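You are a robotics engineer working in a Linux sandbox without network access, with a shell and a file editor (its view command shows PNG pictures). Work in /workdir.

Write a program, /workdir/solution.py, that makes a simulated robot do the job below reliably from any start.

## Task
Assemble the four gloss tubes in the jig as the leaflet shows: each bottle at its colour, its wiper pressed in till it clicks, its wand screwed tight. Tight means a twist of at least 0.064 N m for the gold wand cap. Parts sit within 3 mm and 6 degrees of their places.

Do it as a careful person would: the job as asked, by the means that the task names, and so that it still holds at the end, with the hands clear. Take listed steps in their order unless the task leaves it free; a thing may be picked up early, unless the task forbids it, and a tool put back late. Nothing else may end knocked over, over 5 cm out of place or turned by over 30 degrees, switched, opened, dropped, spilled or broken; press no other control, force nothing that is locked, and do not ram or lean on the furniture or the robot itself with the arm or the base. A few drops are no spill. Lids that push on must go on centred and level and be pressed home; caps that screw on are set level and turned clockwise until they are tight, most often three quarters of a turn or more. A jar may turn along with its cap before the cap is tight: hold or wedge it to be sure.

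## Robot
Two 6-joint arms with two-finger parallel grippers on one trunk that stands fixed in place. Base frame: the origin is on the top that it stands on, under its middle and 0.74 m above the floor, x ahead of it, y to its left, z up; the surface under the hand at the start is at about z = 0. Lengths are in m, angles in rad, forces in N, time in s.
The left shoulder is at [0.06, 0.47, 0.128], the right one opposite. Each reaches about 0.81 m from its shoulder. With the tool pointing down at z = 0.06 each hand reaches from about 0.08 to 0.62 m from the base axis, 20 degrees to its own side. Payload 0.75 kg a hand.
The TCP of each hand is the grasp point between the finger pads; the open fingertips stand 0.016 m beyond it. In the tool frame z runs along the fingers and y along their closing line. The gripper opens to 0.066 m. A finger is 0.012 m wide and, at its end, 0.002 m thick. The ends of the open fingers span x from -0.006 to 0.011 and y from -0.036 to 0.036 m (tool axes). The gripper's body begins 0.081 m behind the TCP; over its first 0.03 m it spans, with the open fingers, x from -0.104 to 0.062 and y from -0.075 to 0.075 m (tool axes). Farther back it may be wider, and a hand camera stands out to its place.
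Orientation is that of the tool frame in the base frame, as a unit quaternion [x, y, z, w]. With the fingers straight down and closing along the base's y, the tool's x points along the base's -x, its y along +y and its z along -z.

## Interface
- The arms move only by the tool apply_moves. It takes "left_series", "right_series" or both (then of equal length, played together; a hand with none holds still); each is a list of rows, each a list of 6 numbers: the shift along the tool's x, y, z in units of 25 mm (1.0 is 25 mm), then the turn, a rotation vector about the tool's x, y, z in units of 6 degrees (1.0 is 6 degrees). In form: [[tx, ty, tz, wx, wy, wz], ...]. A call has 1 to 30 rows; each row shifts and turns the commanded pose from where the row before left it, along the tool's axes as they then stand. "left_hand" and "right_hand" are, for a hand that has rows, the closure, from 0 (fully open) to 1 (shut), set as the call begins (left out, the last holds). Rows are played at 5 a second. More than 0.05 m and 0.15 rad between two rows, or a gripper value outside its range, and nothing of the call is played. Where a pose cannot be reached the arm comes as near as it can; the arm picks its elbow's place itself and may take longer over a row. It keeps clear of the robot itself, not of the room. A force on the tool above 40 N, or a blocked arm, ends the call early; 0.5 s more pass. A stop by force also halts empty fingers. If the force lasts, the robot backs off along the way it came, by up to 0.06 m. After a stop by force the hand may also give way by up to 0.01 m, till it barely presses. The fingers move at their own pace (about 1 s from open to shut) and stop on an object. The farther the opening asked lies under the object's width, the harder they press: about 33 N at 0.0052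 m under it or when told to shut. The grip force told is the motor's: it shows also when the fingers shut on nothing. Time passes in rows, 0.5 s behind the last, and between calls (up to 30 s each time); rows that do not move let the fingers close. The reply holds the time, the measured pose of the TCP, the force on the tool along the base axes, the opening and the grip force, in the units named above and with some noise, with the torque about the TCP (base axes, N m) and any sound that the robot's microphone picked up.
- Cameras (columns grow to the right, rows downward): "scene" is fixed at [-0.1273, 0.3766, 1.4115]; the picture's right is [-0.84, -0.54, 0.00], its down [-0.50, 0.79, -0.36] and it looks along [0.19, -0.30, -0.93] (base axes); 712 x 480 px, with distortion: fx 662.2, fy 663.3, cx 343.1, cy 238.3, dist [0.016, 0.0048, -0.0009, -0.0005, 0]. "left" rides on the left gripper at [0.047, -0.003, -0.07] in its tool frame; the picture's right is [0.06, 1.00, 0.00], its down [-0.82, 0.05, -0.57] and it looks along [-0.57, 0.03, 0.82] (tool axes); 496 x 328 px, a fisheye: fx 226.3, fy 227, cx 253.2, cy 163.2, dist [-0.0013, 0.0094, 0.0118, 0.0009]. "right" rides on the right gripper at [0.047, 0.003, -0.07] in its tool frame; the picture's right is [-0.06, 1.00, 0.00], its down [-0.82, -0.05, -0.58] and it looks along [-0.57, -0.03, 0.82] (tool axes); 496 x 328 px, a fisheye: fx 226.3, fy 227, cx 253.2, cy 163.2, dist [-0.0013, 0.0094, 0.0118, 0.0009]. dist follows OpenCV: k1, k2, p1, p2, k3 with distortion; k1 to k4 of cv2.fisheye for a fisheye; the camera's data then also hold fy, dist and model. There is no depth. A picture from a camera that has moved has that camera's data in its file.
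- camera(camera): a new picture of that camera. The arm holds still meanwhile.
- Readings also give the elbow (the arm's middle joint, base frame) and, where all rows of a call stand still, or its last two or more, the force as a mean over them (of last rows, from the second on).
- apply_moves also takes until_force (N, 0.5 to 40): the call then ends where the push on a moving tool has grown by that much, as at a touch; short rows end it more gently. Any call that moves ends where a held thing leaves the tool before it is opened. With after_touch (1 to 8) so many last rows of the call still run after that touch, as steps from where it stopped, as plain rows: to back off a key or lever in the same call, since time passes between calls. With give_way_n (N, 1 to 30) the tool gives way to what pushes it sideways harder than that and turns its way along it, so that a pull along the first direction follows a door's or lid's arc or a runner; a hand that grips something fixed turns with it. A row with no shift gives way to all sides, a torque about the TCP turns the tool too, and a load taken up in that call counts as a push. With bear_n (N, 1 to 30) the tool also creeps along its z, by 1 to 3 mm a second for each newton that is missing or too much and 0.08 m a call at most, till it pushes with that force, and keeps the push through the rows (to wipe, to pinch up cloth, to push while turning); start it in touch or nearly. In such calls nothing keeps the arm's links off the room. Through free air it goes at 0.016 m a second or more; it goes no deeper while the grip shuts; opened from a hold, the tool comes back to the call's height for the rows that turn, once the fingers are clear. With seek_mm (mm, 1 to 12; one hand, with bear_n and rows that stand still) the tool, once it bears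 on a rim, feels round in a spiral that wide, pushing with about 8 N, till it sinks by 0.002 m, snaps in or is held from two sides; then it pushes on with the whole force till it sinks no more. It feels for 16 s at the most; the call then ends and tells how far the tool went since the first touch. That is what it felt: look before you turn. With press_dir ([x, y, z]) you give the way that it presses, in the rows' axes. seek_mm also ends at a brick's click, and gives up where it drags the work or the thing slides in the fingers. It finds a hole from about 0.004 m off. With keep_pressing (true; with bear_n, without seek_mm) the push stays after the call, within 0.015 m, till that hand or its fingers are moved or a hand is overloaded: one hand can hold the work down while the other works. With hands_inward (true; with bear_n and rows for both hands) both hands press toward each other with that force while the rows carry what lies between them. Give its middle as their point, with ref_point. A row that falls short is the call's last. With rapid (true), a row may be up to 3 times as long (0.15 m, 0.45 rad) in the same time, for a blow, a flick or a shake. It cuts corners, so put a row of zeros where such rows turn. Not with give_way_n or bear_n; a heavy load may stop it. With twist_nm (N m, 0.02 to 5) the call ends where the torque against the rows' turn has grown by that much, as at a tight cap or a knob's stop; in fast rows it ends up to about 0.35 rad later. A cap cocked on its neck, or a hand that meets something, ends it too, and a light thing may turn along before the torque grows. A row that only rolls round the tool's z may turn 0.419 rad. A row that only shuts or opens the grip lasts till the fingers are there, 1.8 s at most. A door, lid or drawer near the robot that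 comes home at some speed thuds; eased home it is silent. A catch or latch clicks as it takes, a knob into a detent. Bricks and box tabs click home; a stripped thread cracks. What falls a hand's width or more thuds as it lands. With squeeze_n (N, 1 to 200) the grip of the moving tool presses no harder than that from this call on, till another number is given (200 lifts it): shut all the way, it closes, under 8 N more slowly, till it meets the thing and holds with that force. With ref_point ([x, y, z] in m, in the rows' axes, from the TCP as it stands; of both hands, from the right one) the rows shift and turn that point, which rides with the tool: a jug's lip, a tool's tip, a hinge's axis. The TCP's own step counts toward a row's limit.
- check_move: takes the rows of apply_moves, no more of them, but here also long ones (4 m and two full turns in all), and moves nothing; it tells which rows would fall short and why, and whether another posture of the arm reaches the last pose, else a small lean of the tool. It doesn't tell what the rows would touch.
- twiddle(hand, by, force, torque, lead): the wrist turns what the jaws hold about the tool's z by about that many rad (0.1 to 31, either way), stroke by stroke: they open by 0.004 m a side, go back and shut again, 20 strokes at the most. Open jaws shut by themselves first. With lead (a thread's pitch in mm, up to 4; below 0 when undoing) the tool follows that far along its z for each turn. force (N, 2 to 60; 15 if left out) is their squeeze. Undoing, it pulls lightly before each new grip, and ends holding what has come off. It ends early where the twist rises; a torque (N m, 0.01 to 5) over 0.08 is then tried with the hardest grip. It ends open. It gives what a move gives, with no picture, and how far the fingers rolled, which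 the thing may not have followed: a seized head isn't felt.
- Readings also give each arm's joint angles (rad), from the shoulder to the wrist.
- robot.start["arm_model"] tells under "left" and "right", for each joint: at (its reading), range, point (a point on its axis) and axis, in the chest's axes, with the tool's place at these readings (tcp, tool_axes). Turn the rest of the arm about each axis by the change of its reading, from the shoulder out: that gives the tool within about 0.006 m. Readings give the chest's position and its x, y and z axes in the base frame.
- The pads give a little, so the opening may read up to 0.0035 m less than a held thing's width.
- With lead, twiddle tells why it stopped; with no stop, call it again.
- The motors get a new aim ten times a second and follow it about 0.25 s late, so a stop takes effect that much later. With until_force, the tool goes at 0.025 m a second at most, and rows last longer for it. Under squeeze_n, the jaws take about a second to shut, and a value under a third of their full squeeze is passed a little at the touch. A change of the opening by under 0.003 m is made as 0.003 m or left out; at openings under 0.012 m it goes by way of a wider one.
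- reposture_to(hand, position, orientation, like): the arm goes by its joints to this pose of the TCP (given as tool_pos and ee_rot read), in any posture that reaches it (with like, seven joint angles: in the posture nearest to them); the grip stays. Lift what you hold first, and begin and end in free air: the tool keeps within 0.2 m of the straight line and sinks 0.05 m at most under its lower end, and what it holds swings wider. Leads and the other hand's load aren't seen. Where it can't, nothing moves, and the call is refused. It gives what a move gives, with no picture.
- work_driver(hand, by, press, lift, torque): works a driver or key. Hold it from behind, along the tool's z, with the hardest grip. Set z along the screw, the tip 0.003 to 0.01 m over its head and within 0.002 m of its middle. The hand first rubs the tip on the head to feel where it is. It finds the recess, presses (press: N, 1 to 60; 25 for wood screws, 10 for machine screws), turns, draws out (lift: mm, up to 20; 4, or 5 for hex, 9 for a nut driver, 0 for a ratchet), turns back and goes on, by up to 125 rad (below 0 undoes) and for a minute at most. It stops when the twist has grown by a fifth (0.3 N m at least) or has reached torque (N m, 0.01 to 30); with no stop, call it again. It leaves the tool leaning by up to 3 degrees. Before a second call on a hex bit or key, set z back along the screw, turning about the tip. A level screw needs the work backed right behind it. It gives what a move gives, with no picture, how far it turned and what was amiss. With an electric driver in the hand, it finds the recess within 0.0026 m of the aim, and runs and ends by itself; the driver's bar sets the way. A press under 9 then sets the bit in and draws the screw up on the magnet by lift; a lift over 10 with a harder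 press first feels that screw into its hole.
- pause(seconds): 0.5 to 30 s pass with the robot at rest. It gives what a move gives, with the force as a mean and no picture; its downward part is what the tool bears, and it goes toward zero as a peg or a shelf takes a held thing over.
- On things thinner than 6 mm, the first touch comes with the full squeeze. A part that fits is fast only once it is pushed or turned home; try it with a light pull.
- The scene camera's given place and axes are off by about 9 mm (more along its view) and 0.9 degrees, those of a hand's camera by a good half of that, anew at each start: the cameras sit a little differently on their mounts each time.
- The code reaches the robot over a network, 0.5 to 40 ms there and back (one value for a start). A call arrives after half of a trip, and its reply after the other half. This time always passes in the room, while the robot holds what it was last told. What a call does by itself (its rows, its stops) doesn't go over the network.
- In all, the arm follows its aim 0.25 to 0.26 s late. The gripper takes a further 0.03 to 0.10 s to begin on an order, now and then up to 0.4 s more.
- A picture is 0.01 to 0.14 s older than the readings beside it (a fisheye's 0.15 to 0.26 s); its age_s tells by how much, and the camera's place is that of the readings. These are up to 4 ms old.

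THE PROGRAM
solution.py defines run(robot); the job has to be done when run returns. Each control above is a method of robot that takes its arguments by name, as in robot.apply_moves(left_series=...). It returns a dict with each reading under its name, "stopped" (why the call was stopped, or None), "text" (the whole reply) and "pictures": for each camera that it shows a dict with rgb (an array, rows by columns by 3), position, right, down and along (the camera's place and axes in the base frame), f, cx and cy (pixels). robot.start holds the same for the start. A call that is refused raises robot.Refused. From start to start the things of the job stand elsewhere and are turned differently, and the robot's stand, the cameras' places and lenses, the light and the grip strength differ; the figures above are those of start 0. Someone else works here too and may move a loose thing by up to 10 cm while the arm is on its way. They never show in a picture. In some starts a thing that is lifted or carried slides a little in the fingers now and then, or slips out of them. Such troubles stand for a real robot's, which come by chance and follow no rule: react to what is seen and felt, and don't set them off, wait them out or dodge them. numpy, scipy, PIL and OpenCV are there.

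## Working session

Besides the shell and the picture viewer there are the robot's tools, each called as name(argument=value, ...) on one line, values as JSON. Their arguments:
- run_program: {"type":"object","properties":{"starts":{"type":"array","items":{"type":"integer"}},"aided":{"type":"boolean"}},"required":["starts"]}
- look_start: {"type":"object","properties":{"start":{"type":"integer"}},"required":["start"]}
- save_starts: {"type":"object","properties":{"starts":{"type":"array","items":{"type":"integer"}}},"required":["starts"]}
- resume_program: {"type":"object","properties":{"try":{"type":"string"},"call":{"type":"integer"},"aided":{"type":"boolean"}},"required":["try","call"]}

Start 0 reads:
t: 0.0
left_tool_pos: [0.3538, 0.0327, 0.2247]
left_ee_rot: [0.0, 1.0, 0.002, -0.001]
left_ft_force: [0.2, -0.4, 0.5]
left_moment: [0.0, 0.0, 0.02]
left_grip_width: 0.066
left_gripper_force: 0.0
left_joint angles: [0.979, 0.817, 0.0, 0.291, 0.0, 2.039, 0.979]
left_elbow: [0.204, 0.2552, 0.2901]
right_tool_pos: [0.3325, -0.2547, 0.254]
right_ee_rot: [-0.001, 1.0, -0.003, -0.003]
right_ft_force: [0.4, 0.4, 0.4]
right_moment: [0.01, 0.03, -0.01]
right_grip_width: 0.066
right_gripper_force: 0.1
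right_joint angles: [0.668, -0.031, 0.0, 1.522, 0.0, 1.66, 0.667]
right_elbow: [0.0992, -0.4391, 0.4302]
chest position: [0.0001, 0.0002, 0.1283]
chest axes: [[1.0, 0.0, 0.0], [0.0, 1.0, 0.0], [0.0, 0.0, 1.0]]
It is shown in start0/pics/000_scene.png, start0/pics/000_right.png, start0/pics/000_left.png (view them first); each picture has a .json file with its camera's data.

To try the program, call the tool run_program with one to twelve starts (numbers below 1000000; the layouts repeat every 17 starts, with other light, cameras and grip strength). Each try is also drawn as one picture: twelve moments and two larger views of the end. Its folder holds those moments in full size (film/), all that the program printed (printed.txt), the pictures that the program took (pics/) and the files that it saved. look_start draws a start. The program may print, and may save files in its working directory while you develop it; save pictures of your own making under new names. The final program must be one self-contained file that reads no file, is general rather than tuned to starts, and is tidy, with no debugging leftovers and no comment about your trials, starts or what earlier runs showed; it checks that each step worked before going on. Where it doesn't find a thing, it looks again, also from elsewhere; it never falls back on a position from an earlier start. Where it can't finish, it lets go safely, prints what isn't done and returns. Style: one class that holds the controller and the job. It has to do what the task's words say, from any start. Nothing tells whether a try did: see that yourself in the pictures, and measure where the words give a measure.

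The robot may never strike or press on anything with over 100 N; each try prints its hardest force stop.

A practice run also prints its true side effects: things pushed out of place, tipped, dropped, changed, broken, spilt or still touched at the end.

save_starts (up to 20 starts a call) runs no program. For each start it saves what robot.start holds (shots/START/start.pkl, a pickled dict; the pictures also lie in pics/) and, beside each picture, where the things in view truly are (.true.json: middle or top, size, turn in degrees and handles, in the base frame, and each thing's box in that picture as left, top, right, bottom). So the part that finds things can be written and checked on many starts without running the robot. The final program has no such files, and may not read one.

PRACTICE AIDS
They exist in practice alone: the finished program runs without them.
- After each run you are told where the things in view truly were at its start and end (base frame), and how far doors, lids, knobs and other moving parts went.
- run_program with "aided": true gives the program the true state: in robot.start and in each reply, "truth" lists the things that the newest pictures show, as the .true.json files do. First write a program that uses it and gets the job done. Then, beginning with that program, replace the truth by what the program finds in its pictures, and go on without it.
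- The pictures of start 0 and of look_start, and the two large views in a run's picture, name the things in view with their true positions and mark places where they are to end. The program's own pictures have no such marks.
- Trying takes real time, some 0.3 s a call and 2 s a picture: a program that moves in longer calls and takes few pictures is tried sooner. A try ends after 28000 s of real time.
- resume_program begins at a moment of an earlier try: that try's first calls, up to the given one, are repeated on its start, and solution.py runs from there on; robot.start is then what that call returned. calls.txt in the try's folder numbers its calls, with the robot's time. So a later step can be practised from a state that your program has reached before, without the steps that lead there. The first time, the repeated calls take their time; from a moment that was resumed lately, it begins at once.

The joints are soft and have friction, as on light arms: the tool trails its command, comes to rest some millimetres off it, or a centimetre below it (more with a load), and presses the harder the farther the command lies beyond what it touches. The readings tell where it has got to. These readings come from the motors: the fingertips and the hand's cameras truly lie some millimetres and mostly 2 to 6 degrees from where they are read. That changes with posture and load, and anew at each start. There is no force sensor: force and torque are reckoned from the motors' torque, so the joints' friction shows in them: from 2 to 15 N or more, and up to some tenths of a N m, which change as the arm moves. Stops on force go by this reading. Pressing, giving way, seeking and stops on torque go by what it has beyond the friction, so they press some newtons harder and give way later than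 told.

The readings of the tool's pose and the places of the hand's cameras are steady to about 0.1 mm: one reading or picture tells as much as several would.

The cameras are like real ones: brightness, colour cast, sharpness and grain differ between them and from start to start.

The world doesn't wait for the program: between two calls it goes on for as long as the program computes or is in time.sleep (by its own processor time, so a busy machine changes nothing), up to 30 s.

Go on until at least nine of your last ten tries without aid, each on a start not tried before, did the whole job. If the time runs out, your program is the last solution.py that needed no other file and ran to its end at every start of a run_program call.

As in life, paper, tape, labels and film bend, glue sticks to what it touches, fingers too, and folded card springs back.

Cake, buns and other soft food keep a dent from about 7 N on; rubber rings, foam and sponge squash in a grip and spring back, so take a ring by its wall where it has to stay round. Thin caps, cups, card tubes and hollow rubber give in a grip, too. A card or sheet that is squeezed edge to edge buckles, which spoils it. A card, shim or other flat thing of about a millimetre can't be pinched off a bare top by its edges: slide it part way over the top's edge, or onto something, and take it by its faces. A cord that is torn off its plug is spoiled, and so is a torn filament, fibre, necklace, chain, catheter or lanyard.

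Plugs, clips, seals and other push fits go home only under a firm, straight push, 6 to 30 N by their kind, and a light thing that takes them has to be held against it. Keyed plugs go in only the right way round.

```bash
cd /workdir; ls -laR . | head -50; cat start0/pics/*.json; nproc; free -g; python3 -c "import numpy, scipy, cv2, PIL; print(numpy.__version__, scipy.__version__, cv2.__version__, PIL.__version__)"; python3 --version
```

```text
.:
total 16
drwxr-xr-x  4 agent agent 4096 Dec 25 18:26 .
drwxr-xr-x 22 root  root  4096 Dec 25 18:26 ..
drwxr-xr-x  2 agent agent 4096 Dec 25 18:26 pics
drwxr-xr-x  3 agent agent 4096 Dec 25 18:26 start0

./pics:
total 8
drwxr-xr-x 2 agent agent 4096 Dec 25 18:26 .
drwxr-xr-x 4 agent agent 4096 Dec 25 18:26 ..

./start0:
total 12
drwxr-xr-x 3 agent agent 4096 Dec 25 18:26 .
drwxr-xr-x 4 agent agent 4096 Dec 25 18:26 ..
drwxr-xr-x 2 agent agent 4096 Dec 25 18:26 pics

./start0/pics:
total 1012
drwxr-xr-x 2 agent agent   4096 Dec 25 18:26 .
drwxr-xr-x 3 agent agent   4096 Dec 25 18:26 ..
-rw-r--r-- 1 agent agent    273 Jan  1  1970 000_left.json
-rw-r--r-- 1 agent agent 258179 Jan  1  1970 000_left.png
-rw-r--r-- 1 agent agent    276 Jan  1  1970 000_right.json
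-rw-r--r-- 1 agent agent 236786 Jan  1  1970 000_right.png
-rw-r--r-- 1 agent agent    275 Jan  1  1970 000_scene.json
-rw-r--r-- 1 agent agent 514518 Jan  1  1970 000_scene.png
{"position": [0.3054, 0.0292, 0.2948], "right": [-0.0593, 0.9982, 0.0026], "down": [0.8185, 0.0471, 0.5726], "along": [0.5716, 0.036, -0.8198], "f": 226.3, "cx": 253.2, "cy": 163.2, "fy": 227.0, "dist": [-0.0013, 0.0094, 0.0118, 0.0009], "model": "fisheye", "age_s": 0.208}{"position": [0.2848, -0.2518, 0.325], "right": [0.0583, 0.9983, -0.0074], "down": [0.8212, -0.0438, 0.5689], "along": [0.5676, -0.0392, -0.8224], "f": 226.3, "cx": 253.2, "cy": 163.2, "fy": 227.0, "dist": [-0.0013, 0.0094, 0.0118, 0.0009], "model": "fisheye", "age_s": 0.219}{"position": [-0.1273, 0.3766, 1.4115], "right": [-0.8424, -0.5388, 0.0], "down": [-0.5035, 0.7872, -0.3561], "along": [0.1919, -0.3, -0.9345], "f": 662.2, "cx": 343.1, "cy": 238.3, "fy": 663.3, "dist": [0.016, 0.0048, -0.0009, -0.0005, 0], "model": "radial", "age_s": 0.111}2
               total        used        free      shared  buff/cache   available
Mem:               3           0           3           0           0           3
Swap:              0           0           0
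2.3.5 1.16.1 4.12.0 12.3.0
Python 3.13.15
```

View /workdir/start0/pics/000_scene.png

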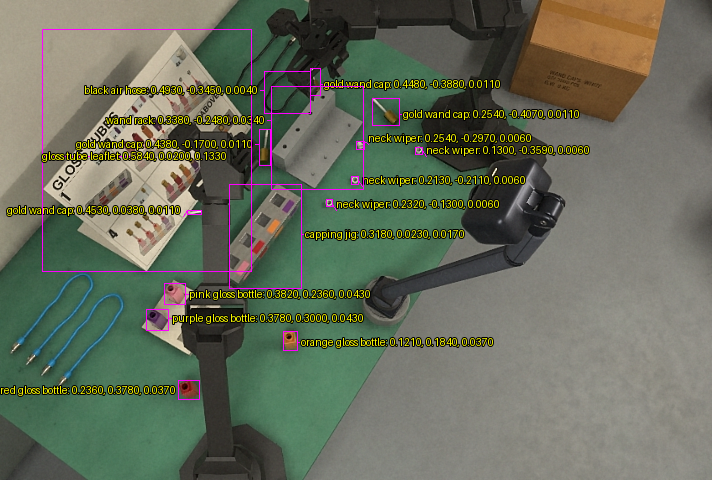

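View /workdir/start0/pics/000_right.png

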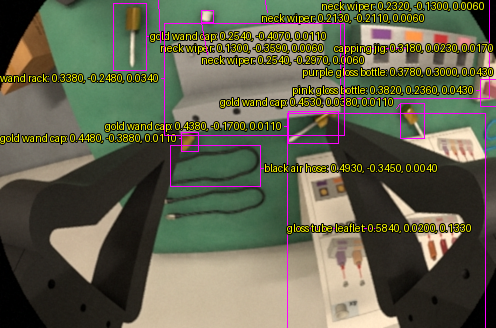

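View /workdir/start0/pics/000_left.png

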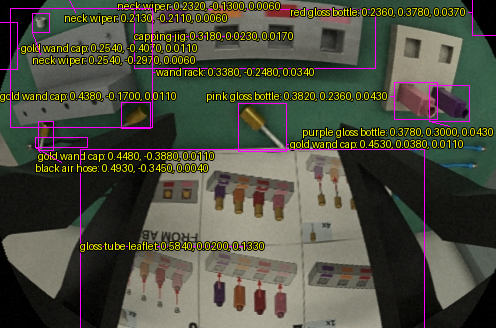

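save_starts(starts=[0,1,2,3,4,5,6,7,8,9,10,11,12,13,14,15,16])

```text
shots/0: start.pkl, pics/000_scene.true.json, pics/000_right.true.json, pics/000_left.true.json
shots/1: start.pkl, pics/000_scene.true.json, pics/000_right.true.json, pics/000_left.true.json
shots/2: start.pkl, pics/000_scene.true.json, pics/000_right.true.json, pics/000_left.true.json
shots/3: start.pkl, pics/000_scene.true.json, pics/000_right.true.json, pics/000_left.true.json
shots/4: start.pkl, pics/000_scene.true.json, pics/000_right.true.json, pics/000_left.true.json
shots/5: start.pkl, pics/000_scene.true.json, pics/000_right.true.json, pics/000_left.true.json
shots/6: start.pkl, pics/000_scene.true.json, pics/000_right.true.json, pics/000_left.true.json
shots/7: start.pkl, pics/000_scene.true.json, pics/000_right.true.json, pics/000_left.true.json
shots/8: start.pkl, pics/000_scene.true.json, pics/000_right.true.json, pics/000_left.true.json
shots/9: start.pkl, pics/000_scene.true.json, pics/000_right.true.json, pics/000_left.true.json
shots/10: start.pkl, pics/000_scene.true.json, pics/000_right.true.json, pics/000_left.true.json
shots/11: start.pkl, pics/000_scene.true.json, pics/000_right.true.json, pics/000_left.true.json
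shots/12: start.pkl, pics/000_scene.true.json, pics/000_right.true.json, pics/000_left.true.json
shots/13: start.pkl, pics/000_scene.true.json, pics/000_right.true.json, pics/000_left.true.json
shots/14: start.pkl, pics/000_scene.true.json, pics/000_right.true.json, pics/000_left.true.json
shots/15: start.pkl, pics/000_scene.true.json, pics/000_right.true.json, pics/000_left.true.json
shots/16: start.pkl, pics/000_scene.true.json, pics/000_right.true.json, pics/000_left.true.json
```

```bash
cd /workdir; ls -R shots/0; cat shots/0/pics/000_scene.true.json; python3 -c "
import pickle
s=pickle.load(open('shots/0/start.pkl','rb'))
for k,v in s.items():
    if k=='pictures':
        for c,p in v.items(): print(c,{kk:(vv if kk!='rgb' else vv.shape) for kk,vv in p.items()})
    else: print(k,':',v)
"
```

```text
shots/0:
pics
start.pkl

shots/0/pics:
000_left.json
000_left.png
000_left.true.json
000_right.json
000_right.png
000_right.true.json
000_scene.json
000_scene.png
000_scene.true.json
{"time_s": 0.0, "things": [{"name": "capping jig", "centre": [0.318, 0.023, 0.017], "size": [0.24, 0.066, 0.034], "yaw": -90.0, "tilt": 0, "foot_top_z": [0.0, 0.034], "box": [229, 184, 301, 288]}, {"name": "pink gloss bottle", "centre": [0.382, 0.236, 0.043], "size": [0.024, 0.024, 0.073], "yaw": -86.0, "tilt": 0, "foot_top_z": [0.006, 0.079], "box": [164, 283, 185, 304]}, {"name": "red gloss bottle", "centre": [0.236, 0.378, 0.037], "size": [0.024, 0.024, 0.073], "yaw": -124.0, "tilt": 0, "foot_top_z": [0.0, 0.073], "box": [178, 380, 199, 399]}, {"name": "orange gloss bottle", "centre": [0.121, 0.184, 0.037], "size": [0.024, 0.024, 0.073], "yaw": -49.0, "tilt": 0, "foot_top_z": [0.0, 0.073], "box": [283, 331, 297, 350]}, {"name": "purple gloss bottle", "centre": [0.378, 0.3, 0.043], "size":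 [0.024, 0.024, 0.073], "yaw": -86.0, "tilt": 0, "foot_top_z": [0.006, 0.079], "box": [146, 309, 168, 330]}, {"name": "neck wiper", "centre": [0.232, -0.13, 0.006], "size": [0.016, 0.016, 0.012], "yaw": -175.0, "tilt": 0, "foot_top_z": [0.0, 0.013], "box": [326, 199, 332, 206]}, {"name": "gold wand cap", "centre": [0.453, 0.038, 0.011], "size": [0.022, 0.022, 0.087], "yaw": -47.0, "tilt": 90, "foot_top_z": [-0.001, 0.023], "box": [187, 210, 201, 214]}, {"name": "neck wiper", "centre": [0.213, -0.211, 0.006], "size": [0.016, 0.016, 0.012], "yaw": 19.0, "tilt": 0, "foot_top_z": [0.0, 0.013], "box": [351, 176, 358, 184]}, {"name": "gold wand cap", "centre": [0.254, -0.407, 0.011], "size": [0.022, 0.022, 0.087], "yaw": -107.0, "tilt": 90, "foot_top_z": [-0.001, 0.023], "box": [372, 98, 399, 125]}, {"name": "neck wiper", "centre": [0.13, -0.359, 0.006], "size": [0.016, 0.016, 0.012], "yaw": 173.0, "tilt": 0, "foot_top_z": [0.0, 0.013], "box": [415, 147, 422, 154]}, {"name": "gold wand cap", "centre": [0.438, -0.17, 0.011], "size": [0.022, 0.022, 0.087], "yaw": -150.0, "tilt": 90, "foot_top_z": [-0.001, 0.023], "box": [259, 129, 270, 165]}, {"name": "neck wiper", "centre": [0.254, -0.297, 0.006], "size": [0.016, 0.016, 0.012], "yaw": -138.0, "tilt": 80, "foot_top_z": [-0.005, 0.017], "box": [356, 141, 364, 149]}, {"name": "gold wand cap", "centre": [0.448, -0.388, 0.011], "size": [0.022, 0.022, 0.087], "yaw": -139.0, "tilt": 90, "foot_top_z": [-0.001, 0.023], "box": [310, 68, 320, 95]}, {"name": "wand rack", "centre": [0.338, -0.248, 0.034], "size": [0.21, 0.115, 0.068], "yaw": -90.0, "tilt": 0, "foot_top_z": [0.0, 0.068], "box": [271, 86, 363, 189]}, {"name": "gloss tube leaflet", "centre": [0.584, 0.02, 0.133], "size": [0.42, 0.193, 0.265], "yaw": -87.0, "tilt": 0, "foot_top_z":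 [0.0, 0.265], "box": [42, 29, 251, 271]}, {"name": "black air hose", "centre": [0.493, -0.345, 0.004], "corners": [[0.471, -0.267, 0.003], [0.471, -0.44, 0.007], [0.515, -0.439, 0.007], [0.506, -0.266, 0.003]], "top_z": 0.007, "box": [264, 71, 310, 113]}]}stopped : None
text : t: 0.0
left_tool_pos: [0.3538, 0.0327, 0.2247]
left_ee_rot: [0.0, 1.0, 0.002, -0.001]
left_ft_force: [0.2, -0.4, 0.5]
left_moment: [0.0, 0.0, 0.02]
left_grip_width: 0.066
left_gripper_force: 0.0
left_joint angles: [0.979, 0.817, 0.0, 0.291, 0.0, 2.039, 0.979]
left_elbow: [0.204, 0.2552, 0.2901]
right_tool_pos: [0.3325, -0.2547, 0.254]
right_ee_rot: [-0.001, 1.0, -0.003, -0.003]
right_ft_force: [0.4, 0.4, 0.4]
right_moment: [0.01, 0.03, -0.01]
right_grip_width: 0.066
right_gripper_force: 0.1
right_joint angles: [0.668, -0.031, 0.0, 1.522, 0.0, 1.66, 0.667]
right_elbow: [0.0992, -0.4391, 0.4302]
chest position: [0.0001, 0.0002, 0.1283]
chest axes: [[1.0, 0.0, 0.0], [0.0, 1.0, 0.0], [0.0, 0.0, 1.0]]
t : 0.0
left_tool_pos : [0.3538, 0.0327, 0.2247]
left_ee_rot : [0.0, 1.0, 0.002, -0.001]
left_ft_force : [0.2, -0.4, 0.5]
left_moment : [0.0, 0.0, 0.02]
left_grip_width : 0.066
left_gripper_force : 0.0
left_joint angles : [0.979, 0.817, 0.0, 0.291, 0.0, 2.039, 0.979]
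left_elbow : [0.204, 0.2552, 0.2901]
right_tool_pos : [0.3325, -0.2547, 0.254]
right_ee_rot : [-0.001, 1.0, -0.003, -0.003]
right_ft_force : [0.4, 0.4, 0.4]
right_moment : [0.01, 0.03, -0.01]
right_grip_width : 0.066
right_gripper_force : 0.1
right_joint angles : [0.668, -0.031, 0.0, 1.522, 0.0, 1.66, 0.667]
right_elbow : [0.0992, -0.4391, 0.4302]
chest position : [0.0001, 0.0002, 0.1283]
chest axes : [[1.0, 0.0, 0.0], [0.0, 1.0, 0.0], [0.0, 0.0, 1.0]]
scene {'position': array([-0.1273,  0.3766,  1.4115]), 'right': array([-0.8424, -0.5388,  0.    ]), 'down': array([-0.5035,  0.7872, -0.3561]), 'along': array([ 0.1919, -0.3   , -0.9345]), 'f': 662.2, 'cx': 343.1, 'cy': 238.3, 'fy': 663.3, 'dist': array([ 0.016 ,  0.0048, -0.0009, -0.0005,  0.    ]), 'model': 'radial', 'age_s': 0.111, 'rgb': (480, 712, 3)}
right {'position': array([ 0.2848, -0.2518,  0.325 ]), 'right': array([ 0.0583,  0.9983, -0.0074]), 'down': array([ 0.8212, -0.0438,  0.5689]), 'along': array([ 0.5676, -0.0392, -0.8224]), 'f': 226.3, 'cx': 253.2, 'cy': 163.2, 'fy': 227.0, 'dist': array([-0.0013,  0.0094,  0.0118,  0.0009]), 'model': 'fisheye', 'age_s': 0.219, 'rgb': (328, 496, 3)}
left {'position': array([0.3054, 0.0292, 0.2948]), 'right': array([-0.0593,  0.9982,  0.0026]), 'down': array([0.8185, 0.0471, 0.5726]), 'along': array([ 0.5716,  0.036 , -0.8198]), 'f': 226.3, 'cx': 253.2, 'cy': 163.2, 'fy': 227.0, 'dist': array([-0.0013,  0.0094,  0.0118,  0.0009]), 'model': 'fisheye', 'age_s': 0.208, 'rgb': (328, 496, 3)}
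arm_model : {'left': {'at': [0.97983, 0.81594, 0.0, 0.29112, 0.00052, 2.03837, 0.97878], 'range': [[-3.05433, 3.05433], [-1.81514, 1.22173], [0.0, 0.0], [0.03491, 3.10669], [-3.05433, 3.05433], [-1.8326, 2.19911], [-3.05433, 3.05433]], 'point': [[0.06, 0.47, -0.048], [0.06, 0.47, 0.0], [0.06, 0.47, 0.0], [0.2045, 0.2547, 0.1622], [0.3042, 0.1061, 0.2517], [0.354, 0.0319, 0.2964], [0.3537, 0.0322, 0.1916]], 'axis': [[0.0, 0.0, -1.0], [0.8304, 0.5572, 0.0], [0.0, 0.0, 0.0], [0.8304, 0.5572, 0.0], [-0.4984, 0.7427, -0.4473], [0.8305, 0.557, -0.0005], [0.0026, -0.003, 1.0]], 'slides': [False, False, False, False, False, False, False], 'tcp': [0.3536, 0.0325, 0.0966], 'tool_axes': [[-1.0, 0.0005, 0.0018], [0.0005, 1.0, 0.003], [-0.0018, 0.003, -1.0]]}, 'right': {'at': [0.66933, -0.03142, 0.0, 1.52245, -0.00052, 1.66016, 0.66741], 'range': [[-3.05433, 3.05433], [-1.81514, 1.22173], [0.0, 0.0], [0.03491, 3.10669], [-3.05433, 3.05433], [-1.8326, 2.19911], [-3.05433, 3.05433]], 'point': [[0.06, -0.47, -0.048], [0.06, -0.47, 0.0], [0.06, -0.47, 0.0], [0.0993, -0.4389, 0.3018], [0.2557, -0.3152, 0.3177], [0.3338, -0.2534, 0.3256], [0.3331, -0.254, 0.2209]], 'axis': [[0.0, 0.0, 1.0], [-0.6204, 0.7843, 0.0], [0.0, 0.0, 0.0], [-0.6204, 0.7843, 0.0], [0.7818, 0.6185, 0.0796], [-0.6204, 0.7843, -0.0004], [-0.0074, -0.0064, -1.0]], 'slides': [False, False, False, False, False, False, False], 'tcp': [0.3324, -0.2546, 0.1259], 'tool_axes': [[-1.0, -0.0011, 0.0066], [-0.0011, 1.0, -0.0064], [-0.0066, -0.0064, -1.0]]}}
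```

```bash
cd /workdir; mkdir -p viz; python3 -c "
from PIL import Image
import numpy as np
for g in range(3):
    W=Image.new('RGB',(712*3,480*2))
    for i in range(6):
        s=g*6+i
        if s>16: break
        W.paste(Image.open(f'shots/{s}/pics/000_scene.png'),((i%3)*712,(i//3)*480))
    W.save(f'viz/scenes{g}.png')
im=Image.open('shots/0/pics/000_scene.png').crop((30,20,450,420)).resize((1260,1200),Image.LANCZOS).save('viz/s0.png')
W=Image.new('RGB',(496*2,328*4))
W.paste(Image.open('shots/0/pics/000_left.png').resize((992,656),Image.LANCZOS),(0,0))
W.paste(Image.open('shots/0/pics/000_right.png').resize((992,656),Image.LANCZOS),(0,656))
W.save('viz/h0.png')
"
```

```text
(no output)
```

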